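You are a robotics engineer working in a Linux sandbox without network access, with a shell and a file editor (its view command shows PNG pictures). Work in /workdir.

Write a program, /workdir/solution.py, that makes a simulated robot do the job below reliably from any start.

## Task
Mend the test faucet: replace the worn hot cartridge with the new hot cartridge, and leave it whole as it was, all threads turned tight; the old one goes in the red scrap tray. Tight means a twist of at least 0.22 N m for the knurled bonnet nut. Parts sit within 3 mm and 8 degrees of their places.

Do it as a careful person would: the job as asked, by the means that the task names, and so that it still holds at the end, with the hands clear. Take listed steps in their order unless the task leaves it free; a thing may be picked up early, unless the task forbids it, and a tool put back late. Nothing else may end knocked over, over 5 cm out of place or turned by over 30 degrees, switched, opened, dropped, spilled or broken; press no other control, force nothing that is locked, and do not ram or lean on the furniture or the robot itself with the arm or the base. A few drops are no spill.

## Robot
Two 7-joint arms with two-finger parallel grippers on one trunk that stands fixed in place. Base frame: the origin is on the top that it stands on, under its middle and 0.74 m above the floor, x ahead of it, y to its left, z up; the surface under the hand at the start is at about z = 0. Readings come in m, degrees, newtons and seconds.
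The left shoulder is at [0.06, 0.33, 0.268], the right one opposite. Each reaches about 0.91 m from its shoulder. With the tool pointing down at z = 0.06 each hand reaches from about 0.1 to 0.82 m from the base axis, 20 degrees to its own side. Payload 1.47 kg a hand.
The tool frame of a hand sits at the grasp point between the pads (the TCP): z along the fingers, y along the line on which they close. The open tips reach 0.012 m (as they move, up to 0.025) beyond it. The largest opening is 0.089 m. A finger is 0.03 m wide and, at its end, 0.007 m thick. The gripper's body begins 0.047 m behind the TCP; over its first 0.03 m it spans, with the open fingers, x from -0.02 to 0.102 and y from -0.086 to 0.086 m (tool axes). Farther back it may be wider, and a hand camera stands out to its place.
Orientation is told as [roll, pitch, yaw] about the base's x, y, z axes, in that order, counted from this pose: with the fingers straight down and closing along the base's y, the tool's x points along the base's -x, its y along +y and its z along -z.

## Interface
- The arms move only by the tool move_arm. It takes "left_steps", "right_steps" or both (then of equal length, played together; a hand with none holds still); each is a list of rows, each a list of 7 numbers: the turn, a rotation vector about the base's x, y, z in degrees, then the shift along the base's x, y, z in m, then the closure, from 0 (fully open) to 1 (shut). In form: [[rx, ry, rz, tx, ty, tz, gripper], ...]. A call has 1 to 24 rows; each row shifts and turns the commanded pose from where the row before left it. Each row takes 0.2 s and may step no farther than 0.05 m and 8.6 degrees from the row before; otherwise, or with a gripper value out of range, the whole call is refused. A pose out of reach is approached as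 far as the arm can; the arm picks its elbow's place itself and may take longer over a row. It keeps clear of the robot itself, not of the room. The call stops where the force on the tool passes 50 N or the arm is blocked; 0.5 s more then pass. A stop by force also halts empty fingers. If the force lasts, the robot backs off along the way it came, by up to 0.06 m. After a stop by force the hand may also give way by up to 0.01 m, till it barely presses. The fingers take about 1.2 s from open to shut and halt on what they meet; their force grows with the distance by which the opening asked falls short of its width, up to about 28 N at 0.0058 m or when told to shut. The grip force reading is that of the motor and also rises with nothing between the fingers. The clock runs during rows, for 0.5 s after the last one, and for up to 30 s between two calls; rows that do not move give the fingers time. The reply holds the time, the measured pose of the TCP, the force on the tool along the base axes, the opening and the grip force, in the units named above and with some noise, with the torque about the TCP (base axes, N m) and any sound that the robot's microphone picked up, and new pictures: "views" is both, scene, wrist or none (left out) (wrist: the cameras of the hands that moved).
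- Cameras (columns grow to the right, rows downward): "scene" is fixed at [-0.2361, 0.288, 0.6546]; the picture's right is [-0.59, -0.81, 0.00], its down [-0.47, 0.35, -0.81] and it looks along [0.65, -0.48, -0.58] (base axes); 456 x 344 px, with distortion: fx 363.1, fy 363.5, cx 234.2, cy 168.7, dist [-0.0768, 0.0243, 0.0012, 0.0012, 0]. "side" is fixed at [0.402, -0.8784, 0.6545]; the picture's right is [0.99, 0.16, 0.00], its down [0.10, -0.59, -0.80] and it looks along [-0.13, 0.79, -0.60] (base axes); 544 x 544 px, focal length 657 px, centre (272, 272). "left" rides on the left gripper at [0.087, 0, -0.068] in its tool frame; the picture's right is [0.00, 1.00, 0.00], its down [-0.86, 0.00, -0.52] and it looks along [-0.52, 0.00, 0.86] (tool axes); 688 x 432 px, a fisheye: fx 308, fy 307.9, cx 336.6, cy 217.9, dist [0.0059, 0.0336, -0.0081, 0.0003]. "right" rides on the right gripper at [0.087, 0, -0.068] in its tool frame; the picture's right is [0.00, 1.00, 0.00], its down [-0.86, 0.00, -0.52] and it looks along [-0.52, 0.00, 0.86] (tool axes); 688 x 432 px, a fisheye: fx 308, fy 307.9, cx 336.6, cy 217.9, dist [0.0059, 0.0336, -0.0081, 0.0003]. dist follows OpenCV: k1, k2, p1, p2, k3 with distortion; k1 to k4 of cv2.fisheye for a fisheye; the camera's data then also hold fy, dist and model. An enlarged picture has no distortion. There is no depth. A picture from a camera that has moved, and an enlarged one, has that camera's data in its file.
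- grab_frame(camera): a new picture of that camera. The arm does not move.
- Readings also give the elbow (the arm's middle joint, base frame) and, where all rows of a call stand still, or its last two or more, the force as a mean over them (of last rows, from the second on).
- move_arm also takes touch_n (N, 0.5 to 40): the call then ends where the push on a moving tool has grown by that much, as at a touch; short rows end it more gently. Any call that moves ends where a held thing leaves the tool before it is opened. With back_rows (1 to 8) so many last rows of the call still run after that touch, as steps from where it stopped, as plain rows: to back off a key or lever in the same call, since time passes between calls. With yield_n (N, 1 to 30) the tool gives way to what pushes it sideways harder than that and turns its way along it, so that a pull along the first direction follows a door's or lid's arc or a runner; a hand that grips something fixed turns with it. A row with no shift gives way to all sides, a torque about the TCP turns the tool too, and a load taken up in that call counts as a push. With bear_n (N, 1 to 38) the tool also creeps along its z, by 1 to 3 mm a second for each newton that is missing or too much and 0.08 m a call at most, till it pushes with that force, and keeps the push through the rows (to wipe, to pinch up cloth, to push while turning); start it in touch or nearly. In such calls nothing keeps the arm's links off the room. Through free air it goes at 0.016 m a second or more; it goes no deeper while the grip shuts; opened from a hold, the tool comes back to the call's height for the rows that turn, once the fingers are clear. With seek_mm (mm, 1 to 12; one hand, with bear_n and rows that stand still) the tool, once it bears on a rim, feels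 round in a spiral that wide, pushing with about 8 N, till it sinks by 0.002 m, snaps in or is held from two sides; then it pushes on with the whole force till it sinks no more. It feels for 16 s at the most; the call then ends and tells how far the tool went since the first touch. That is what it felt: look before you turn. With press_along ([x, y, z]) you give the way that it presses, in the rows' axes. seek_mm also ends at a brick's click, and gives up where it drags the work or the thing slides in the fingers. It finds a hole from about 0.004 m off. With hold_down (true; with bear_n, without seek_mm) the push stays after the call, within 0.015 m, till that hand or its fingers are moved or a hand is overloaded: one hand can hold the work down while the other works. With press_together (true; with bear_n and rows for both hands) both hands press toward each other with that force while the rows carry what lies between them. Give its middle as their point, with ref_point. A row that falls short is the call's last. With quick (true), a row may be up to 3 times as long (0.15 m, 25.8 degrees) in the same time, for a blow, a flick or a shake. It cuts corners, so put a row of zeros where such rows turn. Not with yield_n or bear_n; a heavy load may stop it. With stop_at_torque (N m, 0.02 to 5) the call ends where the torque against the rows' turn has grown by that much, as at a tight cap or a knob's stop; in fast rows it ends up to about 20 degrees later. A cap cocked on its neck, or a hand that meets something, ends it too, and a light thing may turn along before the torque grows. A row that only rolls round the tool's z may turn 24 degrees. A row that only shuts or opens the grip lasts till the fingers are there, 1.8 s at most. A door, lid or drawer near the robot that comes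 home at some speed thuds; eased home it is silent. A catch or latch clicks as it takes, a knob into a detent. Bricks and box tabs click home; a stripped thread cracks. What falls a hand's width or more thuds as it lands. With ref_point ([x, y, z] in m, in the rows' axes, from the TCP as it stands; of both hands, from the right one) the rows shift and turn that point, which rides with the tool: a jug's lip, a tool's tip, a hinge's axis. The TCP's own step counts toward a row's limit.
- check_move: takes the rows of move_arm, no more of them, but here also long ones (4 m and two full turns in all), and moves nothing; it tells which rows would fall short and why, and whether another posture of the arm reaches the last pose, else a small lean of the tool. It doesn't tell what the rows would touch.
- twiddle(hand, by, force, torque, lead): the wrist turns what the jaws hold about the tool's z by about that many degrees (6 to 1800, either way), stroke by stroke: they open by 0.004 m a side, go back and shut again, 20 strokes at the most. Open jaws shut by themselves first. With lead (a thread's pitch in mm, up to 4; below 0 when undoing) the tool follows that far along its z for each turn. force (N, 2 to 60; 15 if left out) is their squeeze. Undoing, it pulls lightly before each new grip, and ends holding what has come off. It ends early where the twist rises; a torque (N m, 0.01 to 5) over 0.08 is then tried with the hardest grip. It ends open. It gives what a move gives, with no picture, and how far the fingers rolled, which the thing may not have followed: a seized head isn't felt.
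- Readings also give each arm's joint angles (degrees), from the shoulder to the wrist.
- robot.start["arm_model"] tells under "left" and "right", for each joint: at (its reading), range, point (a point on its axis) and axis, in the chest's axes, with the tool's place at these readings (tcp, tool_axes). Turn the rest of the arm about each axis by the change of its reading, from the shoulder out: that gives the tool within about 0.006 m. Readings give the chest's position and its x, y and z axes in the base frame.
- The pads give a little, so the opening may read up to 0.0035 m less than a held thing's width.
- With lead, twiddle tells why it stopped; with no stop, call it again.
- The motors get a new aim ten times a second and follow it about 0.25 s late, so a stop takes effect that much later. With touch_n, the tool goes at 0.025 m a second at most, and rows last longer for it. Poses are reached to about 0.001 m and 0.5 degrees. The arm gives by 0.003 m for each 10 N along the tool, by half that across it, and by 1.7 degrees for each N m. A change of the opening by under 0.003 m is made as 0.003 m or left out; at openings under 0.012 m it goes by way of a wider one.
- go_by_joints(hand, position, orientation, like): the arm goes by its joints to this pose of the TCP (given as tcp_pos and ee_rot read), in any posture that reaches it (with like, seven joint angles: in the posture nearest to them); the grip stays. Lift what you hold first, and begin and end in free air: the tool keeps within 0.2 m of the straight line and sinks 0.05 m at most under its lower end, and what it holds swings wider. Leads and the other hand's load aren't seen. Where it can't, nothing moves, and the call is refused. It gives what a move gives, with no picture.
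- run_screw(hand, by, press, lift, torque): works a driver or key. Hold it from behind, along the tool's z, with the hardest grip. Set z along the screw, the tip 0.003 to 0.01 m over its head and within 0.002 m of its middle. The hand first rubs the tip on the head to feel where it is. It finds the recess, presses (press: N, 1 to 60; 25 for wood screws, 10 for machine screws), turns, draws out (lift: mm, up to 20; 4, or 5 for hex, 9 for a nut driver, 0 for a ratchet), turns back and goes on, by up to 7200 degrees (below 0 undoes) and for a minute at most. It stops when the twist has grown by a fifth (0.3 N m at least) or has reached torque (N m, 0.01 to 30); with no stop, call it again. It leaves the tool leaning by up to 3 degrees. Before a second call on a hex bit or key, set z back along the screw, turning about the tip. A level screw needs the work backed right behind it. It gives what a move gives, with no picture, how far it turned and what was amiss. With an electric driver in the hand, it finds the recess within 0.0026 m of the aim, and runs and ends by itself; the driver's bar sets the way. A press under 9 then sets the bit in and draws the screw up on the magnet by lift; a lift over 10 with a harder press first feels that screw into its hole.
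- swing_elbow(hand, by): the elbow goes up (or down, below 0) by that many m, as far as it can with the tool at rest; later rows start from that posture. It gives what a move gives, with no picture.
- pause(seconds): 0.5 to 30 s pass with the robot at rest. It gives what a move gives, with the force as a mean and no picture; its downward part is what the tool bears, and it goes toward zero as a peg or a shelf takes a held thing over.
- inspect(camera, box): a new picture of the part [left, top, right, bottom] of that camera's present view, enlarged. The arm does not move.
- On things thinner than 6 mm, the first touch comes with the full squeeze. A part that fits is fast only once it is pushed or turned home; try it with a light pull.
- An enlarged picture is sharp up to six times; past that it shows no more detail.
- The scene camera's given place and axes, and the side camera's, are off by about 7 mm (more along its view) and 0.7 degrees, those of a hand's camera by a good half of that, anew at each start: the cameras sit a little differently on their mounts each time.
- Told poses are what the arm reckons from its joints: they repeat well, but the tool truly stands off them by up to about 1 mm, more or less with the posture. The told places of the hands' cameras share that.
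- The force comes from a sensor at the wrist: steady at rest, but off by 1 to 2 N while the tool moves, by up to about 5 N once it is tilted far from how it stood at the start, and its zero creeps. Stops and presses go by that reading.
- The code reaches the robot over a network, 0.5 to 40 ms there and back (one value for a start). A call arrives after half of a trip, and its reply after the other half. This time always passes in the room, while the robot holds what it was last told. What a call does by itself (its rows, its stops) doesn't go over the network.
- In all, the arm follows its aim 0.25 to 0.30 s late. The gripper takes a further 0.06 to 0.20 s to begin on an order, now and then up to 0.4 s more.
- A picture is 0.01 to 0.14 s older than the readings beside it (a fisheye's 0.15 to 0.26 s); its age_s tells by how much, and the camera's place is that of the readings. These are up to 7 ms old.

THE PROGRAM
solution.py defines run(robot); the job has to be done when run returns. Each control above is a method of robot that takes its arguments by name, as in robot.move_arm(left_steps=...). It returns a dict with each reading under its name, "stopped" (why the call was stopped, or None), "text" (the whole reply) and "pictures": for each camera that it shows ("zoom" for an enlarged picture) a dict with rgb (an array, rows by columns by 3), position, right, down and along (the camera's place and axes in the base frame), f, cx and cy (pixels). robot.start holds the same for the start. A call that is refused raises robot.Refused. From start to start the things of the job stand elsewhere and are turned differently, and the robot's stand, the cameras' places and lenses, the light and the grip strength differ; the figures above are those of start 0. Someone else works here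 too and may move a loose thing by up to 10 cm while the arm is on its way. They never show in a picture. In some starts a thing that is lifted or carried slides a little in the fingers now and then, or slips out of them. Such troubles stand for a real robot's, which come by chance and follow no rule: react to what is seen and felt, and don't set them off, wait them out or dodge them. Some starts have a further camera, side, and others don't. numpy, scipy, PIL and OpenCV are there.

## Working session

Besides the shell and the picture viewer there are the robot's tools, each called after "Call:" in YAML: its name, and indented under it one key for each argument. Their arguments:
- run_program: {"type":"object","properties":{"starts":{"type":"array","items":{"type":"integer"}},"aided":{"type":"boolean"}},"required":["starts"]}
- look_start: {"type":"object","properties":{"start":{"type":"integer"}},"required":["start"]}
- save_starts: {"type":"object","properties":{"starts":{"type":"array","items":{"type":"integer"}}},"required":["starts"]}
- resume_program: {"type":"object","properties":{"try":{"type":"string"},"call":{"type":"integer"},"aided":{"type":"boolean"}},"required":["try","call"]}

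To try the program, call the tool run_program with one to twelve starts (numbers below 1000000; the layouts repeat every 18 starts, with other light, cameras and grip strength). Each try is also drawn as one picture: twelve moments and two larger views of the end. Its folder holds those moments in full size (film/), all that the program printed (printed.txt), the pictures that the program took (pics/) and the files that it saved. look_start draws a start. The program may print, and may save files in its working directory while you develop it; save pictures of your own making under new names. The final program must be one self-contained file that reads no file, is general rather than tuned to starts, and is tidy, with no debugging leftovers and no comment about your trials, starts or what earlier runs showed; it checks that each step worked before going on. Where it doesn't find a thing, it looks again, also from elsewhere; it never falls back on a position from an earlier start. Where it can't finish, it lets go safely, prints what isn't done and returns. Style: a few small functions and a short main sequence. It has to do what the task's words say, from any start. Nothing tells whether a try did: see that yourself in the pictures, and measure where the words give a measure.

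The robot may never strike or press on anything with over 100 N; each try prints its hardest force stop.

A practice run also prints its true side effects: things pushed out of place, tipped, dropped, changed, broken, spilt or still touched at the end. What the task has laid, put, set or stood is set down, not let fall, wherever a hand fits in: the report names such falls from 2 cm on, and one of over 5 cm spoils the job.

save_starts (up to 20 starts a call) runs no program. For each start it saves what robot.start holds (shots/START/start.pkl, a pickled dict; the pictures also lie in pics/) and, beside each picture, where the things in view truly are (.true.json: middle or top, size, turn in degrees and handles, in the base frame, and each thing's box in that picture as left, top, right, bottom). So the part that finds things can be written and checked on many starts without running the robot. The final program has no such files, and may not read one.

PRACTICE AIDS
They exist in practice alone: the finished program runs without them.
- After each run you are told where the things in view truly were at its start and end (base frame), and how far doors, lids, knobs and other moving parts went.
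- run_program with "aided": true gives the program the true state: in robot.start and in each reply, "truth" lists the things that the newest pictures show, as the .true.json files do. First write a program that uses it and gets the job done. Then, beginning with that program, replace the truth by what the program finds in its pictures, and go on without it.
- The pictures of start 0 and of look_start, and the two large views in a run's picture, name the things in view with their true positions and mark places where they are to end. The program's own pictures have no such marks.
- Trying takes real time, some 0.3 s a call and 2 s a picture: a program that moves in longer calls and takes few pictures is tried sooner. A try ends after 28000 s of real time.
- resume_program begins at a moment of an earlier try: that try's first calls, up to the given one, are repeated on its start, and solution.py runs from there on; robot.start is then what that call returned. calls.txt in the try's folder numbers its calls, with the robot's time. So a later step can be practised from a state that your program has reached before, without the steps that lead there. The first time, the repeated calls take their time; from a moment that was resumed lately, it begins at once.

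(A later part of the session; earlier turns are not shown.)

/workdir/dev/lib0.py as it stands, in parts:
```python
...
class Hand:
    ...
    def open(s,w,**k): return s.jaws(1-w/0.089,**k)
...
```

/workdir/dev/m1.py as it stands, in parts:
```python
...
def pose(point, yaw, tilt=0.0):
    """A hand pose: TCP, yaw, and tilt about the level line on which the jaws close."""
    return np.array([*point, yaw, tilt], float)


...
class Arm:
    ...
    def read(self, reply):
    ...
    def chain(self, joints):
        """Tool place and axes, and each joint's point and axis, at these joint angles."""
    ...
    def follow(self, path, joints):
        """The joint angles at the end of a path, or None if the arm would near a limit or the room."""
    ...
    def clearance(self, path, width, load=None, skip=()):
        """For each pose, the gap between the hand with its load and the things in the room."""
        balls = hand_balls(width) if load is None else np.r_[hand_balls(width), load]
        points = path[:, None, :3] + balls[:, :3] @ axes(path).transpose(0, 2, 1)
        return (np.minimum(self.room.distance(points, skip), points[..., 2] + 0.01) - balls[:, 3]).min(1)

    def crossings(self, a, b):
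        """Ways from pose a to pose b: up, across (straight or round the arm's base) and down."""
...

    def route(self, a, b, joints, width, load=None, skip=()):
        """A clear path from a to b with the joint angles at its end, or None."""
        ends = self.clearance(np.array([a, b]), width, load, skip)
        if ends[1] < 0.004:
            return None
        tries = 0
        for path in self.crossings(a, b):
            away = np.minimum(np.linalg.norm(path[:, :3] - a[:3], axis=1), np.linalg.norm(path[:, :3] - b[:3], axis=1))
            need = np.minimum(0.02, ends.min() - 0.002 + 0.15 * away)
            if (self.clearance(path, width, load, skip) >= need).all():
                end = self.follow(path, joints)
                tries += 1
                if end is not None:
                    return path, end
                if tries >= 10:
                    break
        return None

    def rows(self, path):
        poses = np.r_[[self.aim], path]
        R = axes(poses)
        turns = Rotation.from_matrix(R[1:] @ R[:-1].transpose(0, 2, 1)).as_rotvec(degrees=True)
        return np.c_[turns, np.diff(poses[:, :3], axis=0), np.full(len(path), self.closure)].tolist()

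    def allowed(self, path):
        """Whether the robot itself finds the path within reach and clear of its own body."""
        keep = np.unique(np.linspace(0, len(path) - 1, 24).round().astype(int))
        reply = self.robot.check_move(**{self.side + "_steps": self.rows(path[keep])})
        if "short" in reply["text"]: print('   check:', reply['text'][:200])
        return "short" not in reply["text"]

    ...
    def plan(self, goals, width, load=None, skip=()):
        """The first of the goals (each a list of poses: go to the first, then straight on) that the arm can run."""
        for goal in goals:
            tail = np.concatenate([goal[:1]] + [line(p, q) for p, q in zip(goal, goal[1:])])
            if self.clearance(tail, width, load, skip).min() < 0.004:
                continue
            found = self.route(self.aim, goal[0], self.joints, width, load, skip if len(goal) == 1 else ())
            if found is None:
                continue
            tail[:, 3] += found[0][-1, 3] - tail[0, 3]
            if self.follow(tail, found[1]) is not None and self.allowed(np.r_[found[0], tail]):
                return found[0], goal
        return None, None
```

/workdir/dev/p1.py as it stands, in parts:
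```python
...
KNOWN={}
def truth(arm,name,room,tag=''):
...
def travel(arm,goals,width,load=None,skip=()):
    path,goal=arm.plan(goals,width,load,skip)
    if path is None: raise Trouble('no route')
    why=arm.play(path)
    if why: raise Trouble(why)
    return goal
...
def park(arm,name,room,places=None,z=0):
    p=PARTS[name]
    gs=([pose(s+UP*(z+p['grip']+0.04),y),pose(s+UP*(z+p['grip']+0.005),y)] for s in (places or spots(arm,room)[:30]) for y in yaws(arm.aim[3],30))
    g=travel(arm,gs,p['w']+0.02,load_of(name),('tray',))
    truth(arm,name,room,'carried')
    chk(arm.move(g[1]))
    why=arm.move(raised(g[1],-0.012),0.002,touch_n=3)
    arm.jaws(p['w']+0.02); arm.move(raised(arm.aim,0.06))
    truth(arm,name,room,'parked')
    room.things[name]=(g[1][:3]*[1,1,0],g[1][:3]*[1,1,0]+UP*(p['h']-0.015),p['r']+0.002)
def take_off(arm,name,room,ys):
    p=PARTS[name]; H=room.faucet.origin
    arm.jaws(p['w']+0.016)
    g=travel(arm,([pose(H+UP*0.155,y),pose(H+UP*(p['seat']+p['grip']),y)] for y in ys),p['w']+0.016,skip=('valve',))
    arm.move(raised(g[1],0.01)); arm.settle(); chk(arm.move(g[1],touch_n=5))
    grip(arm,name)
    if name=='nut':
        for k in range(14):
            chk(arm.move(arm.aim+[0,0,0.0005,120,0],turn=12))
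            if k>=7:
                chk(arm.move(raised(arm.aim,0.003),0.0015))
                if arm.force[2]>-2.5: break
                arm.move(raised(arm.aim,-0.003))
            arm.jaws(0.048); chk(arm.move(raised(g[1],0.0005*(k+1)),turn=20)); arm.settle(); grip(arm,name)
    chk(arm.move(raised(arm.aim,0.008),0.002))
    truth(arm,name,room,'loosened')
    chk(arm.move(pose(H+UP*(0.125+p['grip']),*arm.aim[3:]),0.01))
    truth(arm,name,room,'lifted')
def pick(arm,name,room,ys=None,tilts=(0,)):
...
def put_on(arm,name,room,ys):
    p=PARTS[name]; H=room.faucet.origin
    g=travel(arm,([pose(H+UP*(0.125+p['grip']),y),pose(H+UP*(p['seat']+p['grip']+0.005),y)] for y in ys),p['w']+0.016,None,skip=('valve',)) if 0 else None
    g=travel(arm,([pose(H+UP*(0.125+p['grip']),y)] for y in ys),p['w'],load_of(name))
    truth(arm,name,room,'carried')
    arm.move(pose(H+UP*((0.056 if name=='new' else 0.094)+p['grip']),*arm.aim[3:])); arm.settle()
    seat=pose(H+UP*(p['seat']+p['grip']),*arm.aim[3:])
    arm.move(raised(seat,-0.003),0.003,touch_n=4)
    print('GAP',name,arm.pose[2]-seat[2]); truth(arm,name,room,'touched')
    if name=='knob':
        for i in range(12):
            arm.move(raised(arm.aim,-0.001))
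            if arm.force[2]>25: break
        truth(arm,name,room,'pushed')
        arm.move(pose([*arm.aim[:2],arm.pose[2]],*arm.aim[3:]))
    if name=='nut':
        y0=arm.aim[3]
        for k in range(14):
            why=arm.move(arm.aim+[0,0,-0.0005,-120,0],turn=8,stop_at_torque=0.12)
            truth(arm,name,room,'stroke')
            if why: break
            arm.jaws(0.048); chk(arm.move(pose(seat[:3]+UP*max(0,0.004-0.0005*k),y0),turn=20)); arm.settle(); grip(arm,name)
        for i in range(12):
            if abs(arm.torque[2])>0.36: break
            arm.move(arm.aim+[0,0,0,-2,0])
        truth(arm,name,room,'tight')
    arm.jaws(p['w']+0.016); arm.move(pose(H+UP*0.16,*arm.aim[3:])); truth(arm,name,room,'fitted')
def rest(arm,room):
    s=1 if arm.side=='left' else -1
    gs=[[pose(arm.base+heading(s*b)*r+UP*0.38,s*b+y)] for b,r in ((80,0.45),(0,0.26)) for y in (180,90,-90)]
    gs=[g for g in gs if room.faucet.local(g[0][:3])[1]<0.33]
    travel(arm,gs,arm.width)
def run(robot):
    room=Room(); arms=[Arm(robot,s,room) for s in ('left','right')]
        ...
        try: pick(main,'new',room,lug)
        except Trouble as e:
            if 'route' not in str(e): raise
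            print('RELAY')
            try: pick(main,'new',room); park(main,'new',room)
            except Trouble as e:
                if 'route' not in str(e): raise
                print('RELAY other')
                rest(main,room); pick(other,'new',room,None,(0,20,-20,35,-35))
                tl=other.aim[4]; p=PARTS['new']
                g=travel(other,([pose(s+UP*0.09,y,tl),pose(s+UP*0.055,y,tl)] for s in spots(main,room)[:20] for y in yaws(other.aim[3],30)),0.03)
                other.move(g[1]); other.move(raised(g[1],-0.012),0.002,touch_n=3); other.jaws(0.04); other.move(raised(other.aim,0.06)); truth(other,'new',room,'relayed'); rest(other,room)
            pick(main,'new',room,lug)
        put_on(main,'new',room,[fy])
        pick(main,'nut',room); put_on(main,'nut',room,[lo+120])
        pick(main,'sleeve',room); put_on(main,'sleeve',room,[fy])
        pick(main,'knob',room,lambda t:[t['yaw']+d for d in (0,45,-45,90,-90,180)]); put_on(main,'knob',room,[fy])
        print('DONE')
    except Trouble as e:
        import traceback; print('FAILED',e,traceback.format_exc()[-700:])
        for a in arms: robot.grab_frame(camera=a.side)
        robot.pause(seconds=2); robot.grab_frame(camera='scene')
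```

```bash
cd /workdir; grep -vE "^  [lr] " runs/011_start0/printed.txt | cut -c1-200
```

```text
TRUTH loosened knob [0.283, -0.043, 0.1] -45.0 0 in hand [-0.7 -0.1 10.2] dyaw 0.2
TRUTH lifted knob [0.283, -0.042, 0.14] -45.0 0 in hand [-0.   0.5 10.1] dyaw 0.3
TRUTH carried knob [0.155, -0.085, 0.055] -75.0 0 in hand [ 0.1  0.  10. ] dyaw -0.1
TRUTH parked knob [0.156, -0.084, 0.016] -75.0 0 in hand [ 0.4  0.9 70. ] dyaw -0.1
TRUTH loosened sleeve [0.283, -0.043, 0.056] -45.0 0 in hand [-1.1 -0.2 15.2] dyaw 0.1
TRUTH lifted sleeve [0.283, -0.043, 0.143] -45.0 0 in hand [-0.8  0.  15.1] dyaw 0.1
TRUTH carried sleeve [0.325, -0.255, 0.057] -15.0 0 in hand [-0.3 -0.1 16. ] dyaw 0.4
TRUTH parked sleeve [0.325, -0.255, 0.018] -15.0 0 in hand [-0.1 -0.1 75.1] dyaw 0.4
TRUTH loosened nut [0.284, -0.041, 0.066] -44.0 0 in hand [-0.6 -0.4 17.6] dyaw -74.2
TRUTH lifted nut [0.283, -0.041, 0.133] -44.0 0 in hand [-0.4  0.4 18.2] dyaw -74.2
TRUTH carried nut [0.143, 0.157, 0.048] -44.0 0 in hand [-1.3 -0.2 18.2] dyaw -74.3
TRUTH parked nut [0.143, 0.157, 0.009] -44.0 0 in hand [-0.8  0.3 77.5] dyaw -74.2
   check: right hand would fall short: row 5 (row 5: the arm would meet the other arm; short by 0.01 m and 0.0 degrees; another posture of the arm reaches the last pose)
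FAILED no route Traceback (most recent call last):
  File "solution.py", line 398, in run
    take_off(main,'old',room,[fy])
    ~~~~~~~~^^^^^^^^^^^^^^^^^^^^^^
  File "solution.py", line 318, in take_off
    g=travel(arm,([pose(H+UP*0.155,y),pose(H+UP*(p['seat']+p['grip']),y)] for y in ys),p['w']+0.016,skip=('valve',))
  File "solution.py", line 288, in travel
    if path is None: raise Trouble('no route')
                     ^^^^^^^^^^^^^^^^^^^^^^^^^
<run_path>.Trouble: no route
```

```bash
cd /workdir; python3 - <<'E'
s=open('dev/m1.py').read()
a=s.index('    def route(self'); b=s.index('    def rows(self')
s=s[:a]+'''    def routes(self, a, b, joints, width, load=None):
        """Clear paths from a to b, each with the joint angles at its end."""
        ends = self.clearance(np.array([a, b]), width, load)
        tries = 0
        for path in self.crossings(a, b):
            away = np.minimum(np.linalg.norm(path[:, :3] - a[:3], axis=1), np.linalg.norm(path[:, :3] - b[:3], axis=1))
            if (self.clearance(path, width, load) >= np.minimum(0.02, ends.min() - 0.002 + 0.15 * away)).all():
                end = self.follow(path, joints)
                if end is not None:
                    yield path, end
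                tries += 1
                if tries >= 12:
                    return

'''+s[b:]
a=s.index('            found = self.route(self.aim')
s=s[:a]+'''            for path, joints in itertools.islice(self.routes(self.aim, goal[0], self.joints, width, load), 4):
                tail[:, 3] += path[-1, 3] - tail[0, 3]
                if self.follow(tail, joints) is not None and self.allowed(np.r_[path, tail]):
                    return path, goal
        return None, None

    def stand(self):
        """Enters the resting arm in the room, for the other one to keep clear of."""
        tcp, R, points, _ = self.chain(self.joints)
        bones = [points[1], points[3], points[5], points[6], tcp - 0.03 * R[:, 2]]
        for i, ends in enumerate(zip(bones, bones[1:])):
            self.room.things[f"arm {i}"] = (*ends, 0.06)
'''
open('dev/m1.py','w').write(s)
s=open('dev/p1.py').read()
s=s.replace("    travel(arm,gs,arm.width)\n","    for k in range(4): room.things.pop(f'arm {k}',None)\n    travel(arm,gs,arm.width); arm.stand()\n")
s=s.replace("    truth(arm,name,room,'loosened')\n","").replace("            truth(arm,name,room,'stroke')\n","").replace("    truth(arm,name,room,'parked')\n","    KNOWN[name]=dict(centre=arm.pose[:3].tolist(),yaw=arm.pose[3],tilt=0)\n")
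s=s.replace("rest(main,room); pick(other","rest(main,room); pick(other")
s=s.replace("pick(main,'knob',room,lambda t:[t['yaw']+d for d in (0,45,-45,90,-90,180)])","pick(main,'knob',room,lambda t:[t['yaw']+d for d in (0,45,-45,90,-90,180)])")
open('dev/p1.py','w').write(s)
E
cat dev/m1.py dev/p1.py > solution.py
```

```text
(no output)
```

Call:
run_program:
  starts: [0,2,7,8]
  aided: true

```text
start 0: the program ran to its end; ended at 167 s after 128 calls; force stops 0; side effects: none; picture: runs/012_start0/film.png
truly, at the start (base frame, m): hot cartridge middle [0.15, 0.081, 0.028], turned 33.0 degrees; trim sleeve middle [0.283, -0.042, 0.048], turned -45.0 degrees; trim sleeve middle [0.424, -0.184, 0.048], turned -45.0 degrees; hot knob middle [0.283, -0.042, 0.092], turned -45.0 degrees; cold knob middle [0.424, -0.184, 0.092], turned -45.0 degrees; red scrap tray top [0.509, -0.353, 0.004], turned -45.0 degrees; leaflet middle [0.53, 0.108, 0.133], turned -51.0 degrees; red scrap tray middle [0.509, -0.353, 0.011], turned -45.0 degrees
truly, at the end (base frame, m): hot cartridge middle [0.15, 0.081, 0.028], turned 33.0 degrees; trim sleeve middle [0.325, -0.255, 0.018], turned -15.0 degrees; cold cartridge middle [0.424, -0.184, 0.062], turned -45.0 degrees; trim sleeve middle [0.424, -0.184, 0.048], turned -45.0 degrees; knurled bonnet nut middle [0.142, 0.155, 0.009], turned -45.0 degrees; hot knob middle [0.156, -0.085, 0.016], turned -75.0 degrees; cold knob middle [0.424, -0.184, 0.092], turned -45.0 degrees; worn hot cartridge middle [0.283, -0.042, 0.062], turned -45.0 degrees; red scrap tray top [0.509, -0.353, 0.004], turned -45.0 degrees; faucet grease tin middle [0.184, 0.495, 0.02], turned -45.0 degrees; leaflet middle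 [0.53, 0.108, 0.133], turned -51.0 degrees
, -159] e0.57 []
  r  t=153.8 [0.2829, -0.0432, 0.1527, 29.8, -0.1] F [-0.1, 0.2, -0.6] T [-0.04, -0.02, 0.0] w 0.0387 j [39, -15, 13, 145, 4, 49, -161] e0.56 []
TRUTH lifted nut [0.283, -0.044, 0.134] -45.0 0 in hand [ 0.3 -0.7 18.7] dyaw -74.8
  r  t=157.5 [0.1418, 0.1556, 0.0667, 29.9, -0.1] F [-0.2, -0.1, -0.6] T [0.0, -0.03, 0.01] w 0.0387 j [54, 20, 28, 123, -14, 40, -119] e0.53 []
TRUTH carried nut [0.142, 0.155, 0.048] -45.0 0 in hand [ 0.2 -0.6 18.7] dyaw -74.9
  r  t=158.5 [0.1427, 0.1552, 0.0318, 29.8, -0.1] F [-0.1, 0.0, 0.0] T [-0.01, -0.01, 0.0] w 0.0387 j [55, 25, 26, 123, -18, 36, -116] e0.51 []
  r  t=160.1 [0.1426, 0.1557, 0.027, 29.8, -0.1] F [-0.1, 0.2, 0.3] T [0.0, -0.03, 0.01] w 0.0387 j [55, 26, 25, 123, -19, 35, -116] e0.51 ['stopped in row 5 (right hand): the force on the tool changed by as much as was asked; the commanded pose now lies on the']
  r jaws t=161.5 [0.1426, 0.1557, 0.027, 29.8, -0.1] F [-0.2, 0.0, 0.2] T [0.0, -0.04, 0.01] w 0.0573 j [55, 26, 25, 123, -19, 35, -116] e0.51 []
  r  t=162.7 [0.1423, 0.1556, 0.0869, 29.8, 0.0] F [-0.1, 0.4, 0.2] T [-0.07, -0.01, 0.01] w 0.0573 j [52, 18, 30, 122, -13, 43, -120] e0.53 []
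  r jaws t=164.2 [0.1424, 0.1557, 0.0869, 29.8, 0.0] F [0.0, 0.2, 0.2] T [-0.03, -0.01, 0.01] w 0.0285 j [52, 18, 30, 122, -13, 43, -120] e0.53 []
   check: right hand would fall short: row 5 (row 5: the arm would meet the other arm; short by 0.008 m and 0.0 degrees; another posture of the arm reaches the last pose)
   check: right hand would fall short: row 5 (row 5: the arm would meet the other arm; short by 0.008 m and 0.0 degrees; another posture of the arm reaches the last pose)
   check: right hand would fall short: row 5, 6, 7 (row 5: the arm would meet the other arm; short by 0.004 m and 0.0 degrees; another posture of the arm reaches the last pose)
   check: right hand would fall short: row 5, 6 (row 5: the arm would meet the other arm; short by 0.026 m and 0.0 degrees; another posture of the arm reaches the last pose)
FAILED no route Traceback (most recent call last):
  File "solution.py", line 398, in run
    take_off(main,'old',room,[fy])
    ~~~~~~~~^^^^^^^^^^^^^^^^^^^^^^
  File "solution.py", line 319, in take_off
    g=travel(arm,([pose(H+UP*0.155,y),pose(H+UP*(p['seat']+p['grip']),y)] for y in ys),p['w']+0.016,skip=('valve',))
  File "solution.py", line 289, in travel
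    if path is None: raise Trouble('no route')
                     ^^^^^^^^^^^^^^^^^^^^^^^^^
<run_path>.Trouble: no route

start 2: the program ran to its end; ended at 407 s after 326 calls; force stops 0; side effects: none; picture: runs/012_start2/film.png
truly, at the start (base frame, m): hot cartridge middle [0.564, 0.25, 0.028], turned 35.0 degrees; trim sleeve middle [0.453, 0.212, 0.048], turned -135.0 degrees; trim sleeve middle [0.311, 0.071, 0.048], turned -135.0 degrees; hot knob middle [0.453, 0.212, 0.092], turned -135.0 degrees; cold knob middle [0.311, 0.071, 0.092], turned -135.0 degrees; red scrap tray top [0.141, -0.014, 0.004], turned -135.0 degrees; leaflet middle [0.561, 0.005, 0.133], turned -131.0 degrees
truly, at the end (base frame, m): hot cartridge middle [0.453, 0.212, 0.062], turned 44.0 degrees; trim sleeve middle [0.454, 0.212, 0.048], turned 165.0 degrees; trim sleeve middle [0.311, 0.071, 0.048], turned -135.0 degrees; hot knob middle [0.453, 0.212, 0.094], turned -135.0 degrees; cold knob middle [0.311, 0.071, 0.092], turned -135.0 degrees; worn hot cartridge middle [0.141, -0.014, 0.032], turned -135.0 degrees; red scrap tray top [0.141, -0.014, 0.004], turned -135.0 degrees; leaflet middle [0.561, 0.005, 0.133], turned -131.0 degrees; red scrap tray middle [0.141, -0.014, 0.011], turned -135.0 degrees
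0, 42, 61] e0.56 ['stopped in row 5 (left hand): the force on the tool changed by as much as was asked; the commanded pose now lies on the ']
GAP knob 0.009800000000000003
TRUTH touched knob [0.453, 0.212, 0.103] -135.0 0 in hand [-0.4 -0.1  9.8] dyaw 0.5
  l  t=394.8 [0.4534, 0.2123, 0.1117, -135.5, 0.1] F [0.1, 0.5, -1.0] T [-0.06, -0.01, 0.0] w 0.0456 j [14, -1, 2, 139, 0, 42, 61] e0.56 []
  l  t=395.6 [0.4534, 0.2123, 0.1117, -135.5, 0.1] F [0.2, 0.3, -1.0] T [-0.05, 0.0, 0.0] w 0.0456 j [14, -1, 2, 139, 0, 42, 61] e0.56 []
  l  t=396.4 [0.4535, 0.2124, 0.1104, -135.5, 0.1] F [0.2, 0.5, -0.9] T [-0.07, 0.0, 0.01] w 0.0456 j [14, -1, 2, 139, 0, 42, 61] e0.56 []
  l  t=397.1 [0.4533, 0.2122, 0.1091, -135.5, 0.1] F [0.3, 0.4, -1.0] T [-0.06, 0.01, 0.0] w 0.0456 j [14, 0, 2, 139, 0, 41, 61] e0.56 []
  l  t=397.9 [0.4533, 0.2124, 0.1079, -135.5, 0.0] F [0.3, 0.5, -1.0] T [-0.09, -0.01, 0.0] w 0.0456 j [14, 0, 2, 139, 0, 41, 61] e0.56 []
  l  t=398.6 [0.4533, 0.2124, 0.1067, -135.5, 0.0] F [0.4, 0.5, -0.9] T [-0.08, 0.01, 0.0] w 0.0456 j [14, 0, 2, 139, 0, 41, 61] e0.56 []
  l  t=399.4 [0.4533, 0.2124, 0.1065, -135.5, 0.1] F [0.3, 0.5, -0.8] T [-0.09, 0.0, 0.0] w 0.0456 j [14, 0, 2, 139, 0, 41, 61] e0.56 []
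  l  t=400.2 [0.453, 0.2124, 0.1049, -135.5, 0.0] F [0.3, 0.2, -1.2] T [-0.03, 0.01, 0.0] w 0.0456 j [14, 0, 2, 139, 0, 41, 61] e0.56 []
  l  t=400.9 [0.453, 0.2124, 0.1037, -135.5, 0.0] F [0.2, 0.2, -1.0] T [-0.04, -0.01, 0.0] w 0.0456 j [14, 0, 2, 140, 0, 40, 61] e0.56 []
  l  t=401.7 [0.453, 0.2123, 0.1034, -135.5, 0.1] F [-0.3, 0.5, 1.4] T [-0.05, 0.04, 0.0] w 0.0456 j [14, 0, 2, 140, 0, 40, 61] e0.56 []
  l  t=402.5 [0.453, 0.2123, 0.1034, -135.5, 0.0] F [-0.5, 0.4, 2.2] T [-0.02, 0.06, 0.0] w 0.0456 j [14, 0, 2, 140, 0, 40, 61] e0.56 []
  l  t=403.2 [0.4531, 0.2123, 0.1034, -135.5, 0.0] F [-1.6, 0.8, 4.3] T [-0.04, 0.07, -0.01] w 0.0456 j [14, 0, 2, 139, 0, 40, 61] e0.56 []
TRUTH pushed knob [0.453, 0.212, 0.093] -135.0 0 in hand [-0.3  0.1 10.4] dyaw 0.5
  l  t=404.0 [0.453, 0.2124, 0.1034, -135.5, 0.0] F [0.2, 0.4, 0.1] T [-0.05, 0.04, 0.0] w 0.0456 j [14, 0, 2, 140, 0, 40, 61] e0.56 []
  l jaws t=405.4 [0.453, 0.2124, 0.1034, -135.2, 0.0] F [0.2, 0.4, -0.7] T [-0.07, 0.0, 0.0] w 0.0612 j [14, 0, 2, 140, 0, 40, 62] e0.56 []
  l  t=406.5 [0.4526, 0.212, 0.1605, -135.2, 0.1] F [0.2, 0.4, -0.9] T [-0.07, -0.01, 0.0] w 0.0612 j [14, -6, 2, 136, 0, 50, 61] e0.57 []
TRUTH fitted knob [0.453, 0.212, 0.094] -135.0 0 in hand [ 0.2  0.3 66.5] dyaw 0.2
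DONE

start 7: the program ran to its end; ended at 197 s after 142 calls; force stops 0; side effects: none; picture: runs/012_start7/film.png
truly, at the start (base frame, m): hot cartridge middle [0.088, -0.22, 0.028], turned 66.0 degrees; trim sleeve middle [0.27, -0.13, 0.048], turned -90.0 degrees; trim sleeve middle [0.27, -0.33, 0.048], turned -90.0 degrees; hot knob middle [0.27, -0.13, 0.092], turned -90.0 degrees; cold knob middle [0.27, -0.33, 0.092], turned -90.0 degrees; red scrap tray top [0.21, -0.51, 0.004], turned -90.0 degrees; leaflet middle [0.472, -0.332, 0.133], turned -95.0 degrees; red scrap tray middle [0.21, -0.51, 0.011], turned -90.0 degrees
truly, at the end (base frame, m): hot cartridge middle [0.088, -0.22, 0.028], turned 66.0 degrees; trim sleeve middle [0.29, 0.01, 0.018], turned -90.0 degrees; trim sleeve middle [0.27, -0.33, 0.048], turned -90.0 degrees; knurled bonnet nut middle [0.272, 0.11, 0.009], turned -90.0 degrees; hot knob middle [0.151, -0.069, 0.016], turned -90.0 degrees; cold knob middle [0.27, -0.33, 0.092], turned -90.0 degrees; worn hot cartridge middle [0.21, -0.51, 0.032], turned -90.0 degrees; red scrap tray top [0.21, -0.51, 0.004], turned -90.0 degrees
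-0.04, 0.0, 0.0] w 0.012 j [-3, -62, -48, 166, -44, 72, -104] e0.44 []
  r  t=176.8 [0.2106, -0.509, 0.0935, -90.0005, -0.3] F [0.0, 0.0, -0.2] T [0.01, -0.01, 0.01] w 0.012 j [-3, -56, -56, 170, -51, 63, -102] e0.46 []
TRUTH carried old [0.21, -0.509, 0.072] -90.0 0 in hand [ 0.1 -0.6 21.5] dyaw 0.0
  r  t=177.7 [0.2107, -0.5094, 0.0583, -90.0003, -0.2] F [0.0, -0.1, -0.1] T [0.02, 0.0, 0.0] w 0.012 j [0, -48, -64, 171, -58, 53, -100] e0.48 []
  r  t=179.2 [0.2108, -0.5094, 0.0536, -89.9005, -0.3] F [0.1, 0.0, 0.3] T [-0.01, -0.01, 0.01] w 0.012 j [0, -47, -65, 171, -59, 51, -100] e0.48 ['stopped in row 5 (right hand): the force on the tool changed by as much as was asked; the commanded pose now lies on the']
  r jaws t=180.5 [0.2108, -0.5095, 0.0536, -89.9005, -0.3] F [0.0, 0.0, 0.0] T [0.01, 0.0, 0.0] w 0.0316 j [0, -47, -65, 171, -59, 51, -100] e0.48 []
  r  t=181.7 [0.2106, -0.509, 0.114, -89.9, -0.4] F [0.0, -0.5, -0.4] T [0.06, 0.0, -0.01] w 0.0316 j [-4, -59, -51, 168, -47, 67, -104] e0.45 []
  r jaws t=182.6 [0.2106, -0.509, 0.1138, -89.9005, -0.3] F [-0.1, -0.4, -0.3] T [0.07, -0.02, -0.01] w 0.0316 j [-3, -59, -51, 168, -47, 67, -104] e0.45 []
RELAY
  r jaws t=183.6 [0.2106, -0.509, 0.1138, -89.9005, -0.3] F [0.0, -0.4, -0.3] T [0.07, -0.01, 0.0] w 0.0316 j [-3, -59, -51, 168, -47, 67, -104] e0.45 []
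RELAY other
  r  t=188.9 [0.1671, -0.6661, 0.38, -190.4, -0.1] F [0.2, -0.1, -0.3] T [0.02, 0.04, 0.0] w 0.0316 j [-22, -31, -36, 114, -17, 92, -44] e0.54 []
  r  t=191.5 [0.1372, -0.7733, 0.3795, -260.1002, 0.1] F [0.1, -0.1, -0.5] T [0.02, 0.02, 0.0] w 0.0316 j [-33, -7, -43, 97, -5, 87, 4] e0.56 []
  l jaws t=194.2 [0.1392, 0.7742, 0.3804, -99.8998, -0.1] F [0.1, 0.0, 0.1] T [0.02, 0.0, -0.01] w 0.0316 j [-32, -6, -44, 97, -4, 88, 4] e0.56 []
FAILED no route Trouble('no route')
                     ^^^^^^^^^^^^^^^^^^^^^^^^^
<run_path>.Trouble: no route

During handling of the above exception, another exception occurred:

Traceback (most recent call last):
  File "solution.py", line 411, in run
    rest(main,room); pick(other,'new',room,None,(0,20,-20,35,-35))
                     ~~~~^^^^^^^^^^^^^^^^^^^^^^^^^^^^^^^^^^^^^^^^^
  File "solution.py", line 341, in pick
    g=travel(arm,([pose(c+UP*(p['grip']+0.07),y,tl),pose(c+UP*p['grip'],y,tl)] for tl in tilts for y in yy),p['w']+0.02)
  File "solution.py", line 289, in travel
    if path is None: raise Trouble('no route')
                     ^^^^^^^^^^^^^^^^^^^^^^^^^
<run_path>.Trouble: no route

start 8: the program ran to its end; ended at 3 s after 4 calls; force stops 0; side effects: none; picture: runs/012_start8/film.png
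truly, at the start (base frame, m): hot cartridge middle [0.096, -0.204, 0.028], turned 9.0 degrees; trim sleeve middle [0.177, -0.007, 0.048], turned -45.0 degrees; trim sleeve middle [0.318, -0.148, 0.048], turned -45.0 degrees; hot knob middle [0.177, -0.007, 0.092], turned -45.0 degrees; cold knob middle [0.318, -0.148, 0.092], turned -45.0 degrees; red scrap tray top [0.403, -0.318, 0.004], turned -45.0 degrees; leaflet middle [0.493, 0.03, 0.133], turned -41.0 degrees; red scrap tray middle [0.403, -0.318, 0.011], turned -45.0 degrees
truly, at the end (base frame, m): hot cartridge middle [0.096, -0.204, 0.028], turned 9.0 degrees; trim sleeve middle [0.177, -0.007, 0.048], turned -45.0 degrees; trim sleeve middle [0.318, -0.148, 0.048], turned -45.0 degrees; hot knob middle [0.177, -0.007, 0.092], turned -45.0 degrees; cold knob middle [0.318, -0.148, 0.092], turned -45.0 degrees; red scrap tray top [0.403, -0.318, 0.004], turned -45.0 degrees; leaflet middle [0.493, 0.03, 0.133], turned -41.0 degrees; red scrap tray middle [0.403, -0.318, 0.011], turned -45.0 degrees
FAILED no route Traceback (most recent call last):
  File "solution.py", line 392, in run
    rest(other,room)
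    ~~~~^^^^^^^^^^^^
  File "solution.py", line 380, in rest
    travel(arm,gs,arm.width); arm.stand()
    ~~~~~~^^^^^^^^^^^^^^^^^^
  File "solution.py", line 289, in travel
    if path is None: raise Trouble('no route')
                     ^^^^^^^^^^^^^^^^^^^^^^^^^
<run_path>.Trouble: no route
```

```bash
cd /workdir; for r in runs/01[2-5]*; do echo $r; grep -vE "^  [lr] " $r/printed.txt | cut -c1-150 | grep -vE "TRUTH (above|down)|^ +[~^]"; done
```

```text
runs/012_start0
TRUTH lifted knob [0.283, -0.042, 0.14] -45.0 0 in hand [ 0.2  0.1 11.1] dyaw 0.1
TRUTH carried knob [0.156, -0.085, 0.055] -75.0 0 in hand [ 0.3  0.1 10.9] dyaw 0.1
TRUTH lifted sleeve [0.282, -0.042, 0.143] -45.0 0 in hand [ 0.8 -0.4 15.8] dyaw 0.1
TRUTH carried sleeve [0.325, -0.255, 0.058] -15.0 0 in hand [ 0.6 -0.5 15.5] dyaw -0.1
TRUTH lifted nut [0.283, -0.044, 0.134] -45.0 0 in hand [ 0.3 -0.7 18.7] dyaw -74.8
TRUTH carried nut [0.142, 0.155, 0.048] -45.0 0 in hand [ 0.2 -0.6 18.7] dyaw -74.9
   check: right hand would fall short: row 5 (row 5: the arm would meet the other arm; short by 0.008 m and 0.0 degrees; another posture of the arm re
   check: right hand would fall short: row 5 (row 5: the arm would meet the other arm; short by 0.008 m and 0.0 degrees; another posture of the arm re
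   check: right hand would fall short: row 5, 6, 7 (row 5: the arm would meet the other arm; short by 0.004 m and 0.0 degrees; another posture of the 
   check: right hand would fall short: row 5, 6 (row 5: the arm would meet the other arm; short by 0.026 m and 0.0 degrees; another posture of the arm
FAILED no route Traceback (most recent call last):
  File "solution.py", line 398, in run
    take_off(main,'old',room,[fy])
  File "solution.py", line 319, in take_off
    g=travel(arm,([pose(H+UP*0.155,y),pose(H+UP*(p['seat']+p['grip']),y)] for y in ys),p['w']+0.016,skip=('valve',))
  File "solution.py", line 289, in travel
    if path is None: raise Trouble('no route')
<run_path>.Trouble: no route

runs/012_start2
TRUTH lifted knob [0.453, 0.212, 0.14] -135.0 0 in hand [-0.4  0.8 10.8] dyaw 0.1
TRUTH carried knob [0.367, 0.298, 0.055] -135.0 0 in hand [-0.4 -0.3 10.1] dyaw 0.1
TRUTH lifted sleeve [0.454, 0.211, 0.143] -135.0 0 in hand [ 0.1  0.3 15. ] dyaw 0.1
TRUTH carried sleeve [0.425, 0.381, 0.057] -135.0 0 in hand [ 0.1  0.  15.5] dyaw 0.1
TRUTH lifted nut [0.454, 0.211, 0.134] -133.0 0 in hand [-1.8  0.6 17.8] dyaw -73.0
TRUTH carried nut [0.595, 0.324, 0.049] -132.0 0 in hand [-1.2 -0.2 17.9] dyaw -72.5
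TRUTH lifted old [0.453, 0.211, 0.153] -135.0 0 in hand [-0.9  0.7 22. ] dyaw 0.1
TRAY [ 0.141 -0.014  0.   ]
TRUTH carried old [0.141, -0.015, 0.072] -135.0 0 in hand [-1.2  0.9 22.1] dyaw 0.1
TRUTH picked new [0.564, 0.25, 0.069] 35.0 0 in hand [-0.4 -0.2 21.8] dyaw 179.9
TRUTH carried new [0.453, 0.212, 0.153] 44.0 0 in hand [-0.5 -0.  21.6] dyaw 179.3
GAP new 0.0003999999999999976
TRUTH touched new [0.453, 0.212, 0.062] 44.0 0 in hand [-1.   0.3 22.4] dyaw 179.3
TRUTH fitted new [0.453, 0.212, 0.062] 44.0 0 in hand [-0.3  0.1 98. ] dyaw 179.2
TRUTH picked nut [0.595, 0.326, 0.049] -133.0 0 in hand [-0.3 -0.5 18.3] dyaw 2.0
TRUTH carried nut [0.453, 0.212, 0.133] -58.0 0 in hand [-0.7  0.1 18.6] dyaw 1.7
GAP nut 0.011499999999999996
TRUTH touched nut [0.454, 0.212, 0.062] -58.0 1 in hand [-0.7  0.8 18.5] dyaw 1.8
TRUTH tight nut [0.453, 0.212, 0.051] 166.0 0 in hand [ 0.5  1.  18.2] dyaw -119.7
TRUTH fitted nut [0.453, 0.212, 0.051] 166.0 0 in hand [  0.6   0.3 109.3] dyaw -118.9
TRUTH picked sleeve [0.426, 0.381, 0.058] -135.0 0 in hand [ 0.8  0.8 14.6] dyaw -59.9
TRUTH carried sleeve [0.454, 0.211, 0.143] 165.0 0 in hand [ 0.4  0.2 14.8] dyaw -60.1
GAP sleeve -0.0005000000000000004
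TRUTH touched sleeve [0.454, 0.212, 0.048] 165.0 0 in hand [ 1.1  0.5 14.5] dyaw -60.2
TRUTH fitted sleeve [0.454, 0.212, 0.048] 165.0 0 in hand [  0.7   1.4 112.1] dyaw -60.3
TRUTH picked knob [0.367, 0.297, 0.056] -135.0 0 in hand [-0.4 -0.3  9.7] dyaw 0.5
TRUTH carried knob [0.453, 0.211, 0.141] -135.0 0 in hand [-0.6  0.3  9.4] dyaw 0.5
GAP knob 0.009800000000000003
TRUTH touched knob [0.453, 0.212, 0.103] -135.0 0 in hand [-0.4 -0.1  9.8] dyaw 0.5
TRUTH pushed knob [0.453, 0.212, 0.093] -135.0 0 in hand [-0.3  0.1 10.4] dyaw 0.5
TRUTH fitted knob [0.453, 0.212, 0.094] -135.0 0 in hand [ 0.2  0.3 66.5] dyaw 0.2
DONE
runs/012_start7
TRUTH lifted knob [0.271, -0.129, 0.14] -90.0 0 in hand [ 0.8  0.5 10.4] dyaw 0.0
TRUTH carried knob [0.15, -0.069, 0.055] -90.0 0 in hand [ 0.5  0.2 10. ] dyaw 0.0
TRUTH lifted sleeve [0.27, -0.13, 0.143] -90.0 0 in hand [-0.   0.2 15.4] dyaw 0.0
TRUTH carried sleeve [0.29, 0.01, 0.058] -90.0 0 in hand [ 0.1  0.1 14.9] dyaw 0.0
TRUTH lifted nut [0.27, -0.13, 0.134] -90.0 0 in hand [-0.8 -0.3 18. ] dyaw -74.9
TRUTH carried nut [0.271, 0.11, 0.048] -90.0 0 in hand [-1.1 -0.1 18.5] dyaw -74.9
TRUTH lifted old [0.27, -0.13, 0.153] -90.0 0 in hand [-0.2 -0.1 21.8] dyaw -0.1
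TRAY [ 0.21 -0.51  0.  ]
TRUTH carried old [0.21, -0.509, 0.072] -90.0 0 in hand [ 0.1 -0.6 21.5] dyaw 0.0
RELAY
RELAY other
FAILED no route Trouble('no route')
<run_path>.Trouble: no route

During handling of the above exception, another exception occurred:

Traceback (most recent call last):
  File "solution.py", line 411, in run
    rest(main,room); pick(other,'new',room,None,(0,20,-20,35,-35))
  File "solution.py", line 341, in pick
    g=travel(arm,([pose(c+UP*(p['grip']+0.07),y,tl),pose(c+UP*p['grip'],y,tl)] for tl in tilts for y in yy),p['w']+0.02)
  File "solution.py", line 289, in travel
    if path is None: raise Trouble('no route')
<run_path>.Trouble: no route

runs/012_start8
FAILED no route Traceback (most recent call last):
  File "solution.py", line 392, in run
    rest(other,room)
  File "solution.py", line 380, in rest
    travel(arm,gs,arm.width); arm.stand()
  File "solution.py", line 289, in travel
    if path is None: raise Trouble('no route')
<run_path>.Trouble: no route
```

```bash
cd /workdir; f=runs/012_start2/printed.txt; n=$(grep -n "TRUTH tight" $f | cut -d: -f1); sed -n "$((n-13)),$((n+1))p" $f | sed 's/ j \[[^]]*\]//' | cut -c1-190; n=$(grep -n "GAP nut" $f | cut -d: -f1); sed -n "$((n-2)),$((n+7))p" $f | sed 's/ j \[[^]]*\]//' | cut -c1-190; grep -c . $f; awk '{print $4}' runs/012_start2/calls.txt | sort | uniq -c; grep -c settle $f;  n=$(grep -n "TRUTH carried sleeve" $f | head -1| cut -d: -f1); sed -n "$((n+8)),$((n+16))p" $f | sed 's/ j \[[^]]*\]//' | cut -c1-190
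```

```text
  l  t=332.9 [0.4515, 0.212, 0.0685, -179.6, 0.0] F [-4.6, 1.8, 0.1] T [-0.14, -0.07, 0.06] w 0.0377 e0.56 []
  l jaws t=334.7 [0.4515, 0.212, 0.0684, -179.7, 0.0] F [0.1, 0.2, -0.4] T [-0.05, -0.01, -0.01] w 0.048 e0.56 []
  l  t=336.4 [0.4531, 0.2115, 0.0697, -59.6002, 0.1] F [0.1, 0.1, -0.3] T [-0.04, -0.01, -0.02] w 0.048 e0.56 []
  l settle t=337.2 [0.453, 0.2114, 0.0696, -59.8002, 0.1] F [0.2, 0.0, -0.4] T [-0.03, -0.01, -0.02] w 0.048 e0.56 []
  l settle t=338.0 [0.4528, 0.2127, 0.0683, -59.8002, 0.1] F [0.2, 0.3, -0.4] T [-0.07, 0.01, -0.01] w 0.048 e0.56 []
  l settle t=338.7 [0.453, 0.2116, 0.0693, -59.8002, 0.1] F [0.1, 0.3, -0.4] T [-0.07, -0.01, -0.01] w 0.048 e0.56 []
  l jaws t=340.6 [0.4526, 0.2113, 0.0693, -59.9, 0.1] F [-2.1, -1.9, 0.6] T [-0.08, 0.03, 0.05] w 0.0377 e0.56 []
  l  t=341.6 [0.4525, 0.2113, 0.0693, -65.1, 0.1] F [-0.9, 0.4, 0.7] T [-0.08, 0.09, -0.12] w 0.0377 e0.56 ['stopped in row 3 (left hand): the torque grew by the amount asked; the commanded 
  l  t=342.4 [0.4525, 0.2113, 0.0693, -66.9, 0.1] F [-0.5, 0.1, 0.2] T [-0.1, 0.09, 0.14] w 0.0377 e0.56 []
  l  t=343.1 [0.4523, 0.2112, 0.0692, -68.6, 0.1] F [0.2, 0.1, 0.0] T [-0.04, 0.14, 0.17] w 0.0377 e0.56 []
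  l  t=343.9 [0.4523, 0.2112, 0.0692, -70.6, 0.1] F [0.8, 0.0, -0.4] T [-0.17, -0.04, 0.26] w 0.0377 e0.56 []
  l  t=344.6 [0.4523, 0.2112, 0.0692, -72.4, 0.1] F [-1.1, 0.2, 0.5] T [-0.07, -0.03, 0.24] w 0.0377 e0.56 []
  l  t=345.4 [0.4522, 0.2112, 0.0692, -74.3, 0.1] F [1.0, 0.1, -0.3] T [-0.02, 0.15, 0.42] w 0.0377 e0.56 []
TRUTH tight nut [0.453, 0.212, 0.051] 166.0 0 in hand [ 0.5  1.  18.2] dyaw -119.7
  l jaws t=346.8 [0.4523, 0.211, 0.0691, -75.1, 0.1] F [0.2, 0.4, -0.3] T [-0.08, 0.0, -0.01] w 0.0533 e0.55 []
  l settle t=231.2 [0.4536, 0.2119, 0.121, -59.8, -0.0] F [-0.1, -0.1, -0.9] T [0.02, -0.03, -0.01] w 0.0379 e0.56 []
  l  t=234.8 [0.4529, 0.2122, 0.0805, -59.7998, -0.1] F [0.0, 0.0, -1.0] T [0.0, -0.02, -0.01] w 0.0379 e0.56 ['stopped in row 16 (left hand): the force on the tool changed by as much as was
GAP nut 0.011499999999999996
TRUTH touched nut [0.454, 0.212, 0.062] -58.0 1 in hand [-0.7  0.8 18.5] dyaw 1.8
  l  t=238.4 [0.4534, 0.2121, 0.0808, -179.4997, -0.1] F [0.1, 0.3, -1.1] T [-0.04, 0.0, -0.01] w 0.0379 e0.56 []
  l jaws t=239.6 [0.4533, 0.2121, 0.0807, -179.4998, -0.1] F [0.0, 0.1, -0.3] T [-0.02, -0.02, 0.0] w 0.048 e0.56 []
  l  t=241.6 [0.4536, 0.2122, 0.0734, -59.6, -0.0] F [0.0, 0.0, -0.2] T [-0.02, -0.01, -0.01] w 0.048 e0.56 []
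  l settle t=242.3 [0.4536, 0.212, 0.0733, -59.8, -0.0] F [0.1, -0.1, -0.2] T [0.0, 0.0, -0.01] w 0.048 e0.56 []
  l settle t=243.1 [0.4522, 0.2115, 0.0733, -59.8, -0.0] F [0.0, -0.1, -0.1] T [0.0, -0.01, -0.01] w 0.0485 e0.56 []
  l settle t=243.8 [0.4535, 0.212, 0.0726, -59.8, -0.0] F [0.0, -0.1, -0.1] T [-0.01, -0.01, -0.01] w 0.048 e0.56 []
314
     17 check_move
     35 grab_frame
    274 move_arm
83
  l settle t=60.1 [0.4526, 0.2109, 0.0787, -179.9, -0.2] F [-0.1, 0.3, 0.0] T [-0.04, -0.01, 0.0] w 0.0533 e0.56 []
  l settle t=60.9 [0.4537, 0.2123, 0.0788, -179.9, -0.2] F [0.0, 0.2, 0.0] T [-0.04, 0.01, 0.01] w 0.0533 e0.56 []
  l settle t=61.6 [0.4526, 0.2121, 0.0799, -179.9, -0.2] F [-0.2, 0.3, -0.2] T [-0.04, -0.03, 0.0] w 0.0533 e0.56 []
  l  t=62.6 [0.4527, 0.2124, 0.0692, -179.9, -0.2] F [-0.1, 0.1, -0.1] T [-0.01, -0.03, 0.0] w 0.0533 e0.56 []
  l jaws t=64.1 [0.4526, 0.2123, 0.0692, -179.9, -0.2] F [-0.2, 0.1, -0.1] T [-0.03, -0.05, -0.02] w 0.0389 e0.56 []
  l  t=66.7 [0.4519, 0.2127, 0.0697, -59.4, -0.1] F [-3.2, 0.1, 1.0] T [0.02, -0.08, -0.03] w 0.0389 e0.56 []
  l jaws t=67.9 [0.4528, 0.2128, 0.0698, -59.9, 0.0] F [-0.1, 0.2, -0.1] T [-0.04, -0.02, 0.01] w 0.0485 e0.56 []
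  l  t=69.6 [0.4525, 0.2119, 0.0699, -180.1, -0.1] F [0.1, 0.3, -0.2] T [-0.03, 0.02, -0.01] w 0.0485 e0.56 []
  l settle t=70.4 [0.4534, 0.2122, 0.0698, -179.8, -0.1] F [-0.1, 0.2, 0.0] T [-0.02, -0.02, 0.0] w 0.0485 e0.56 []
```

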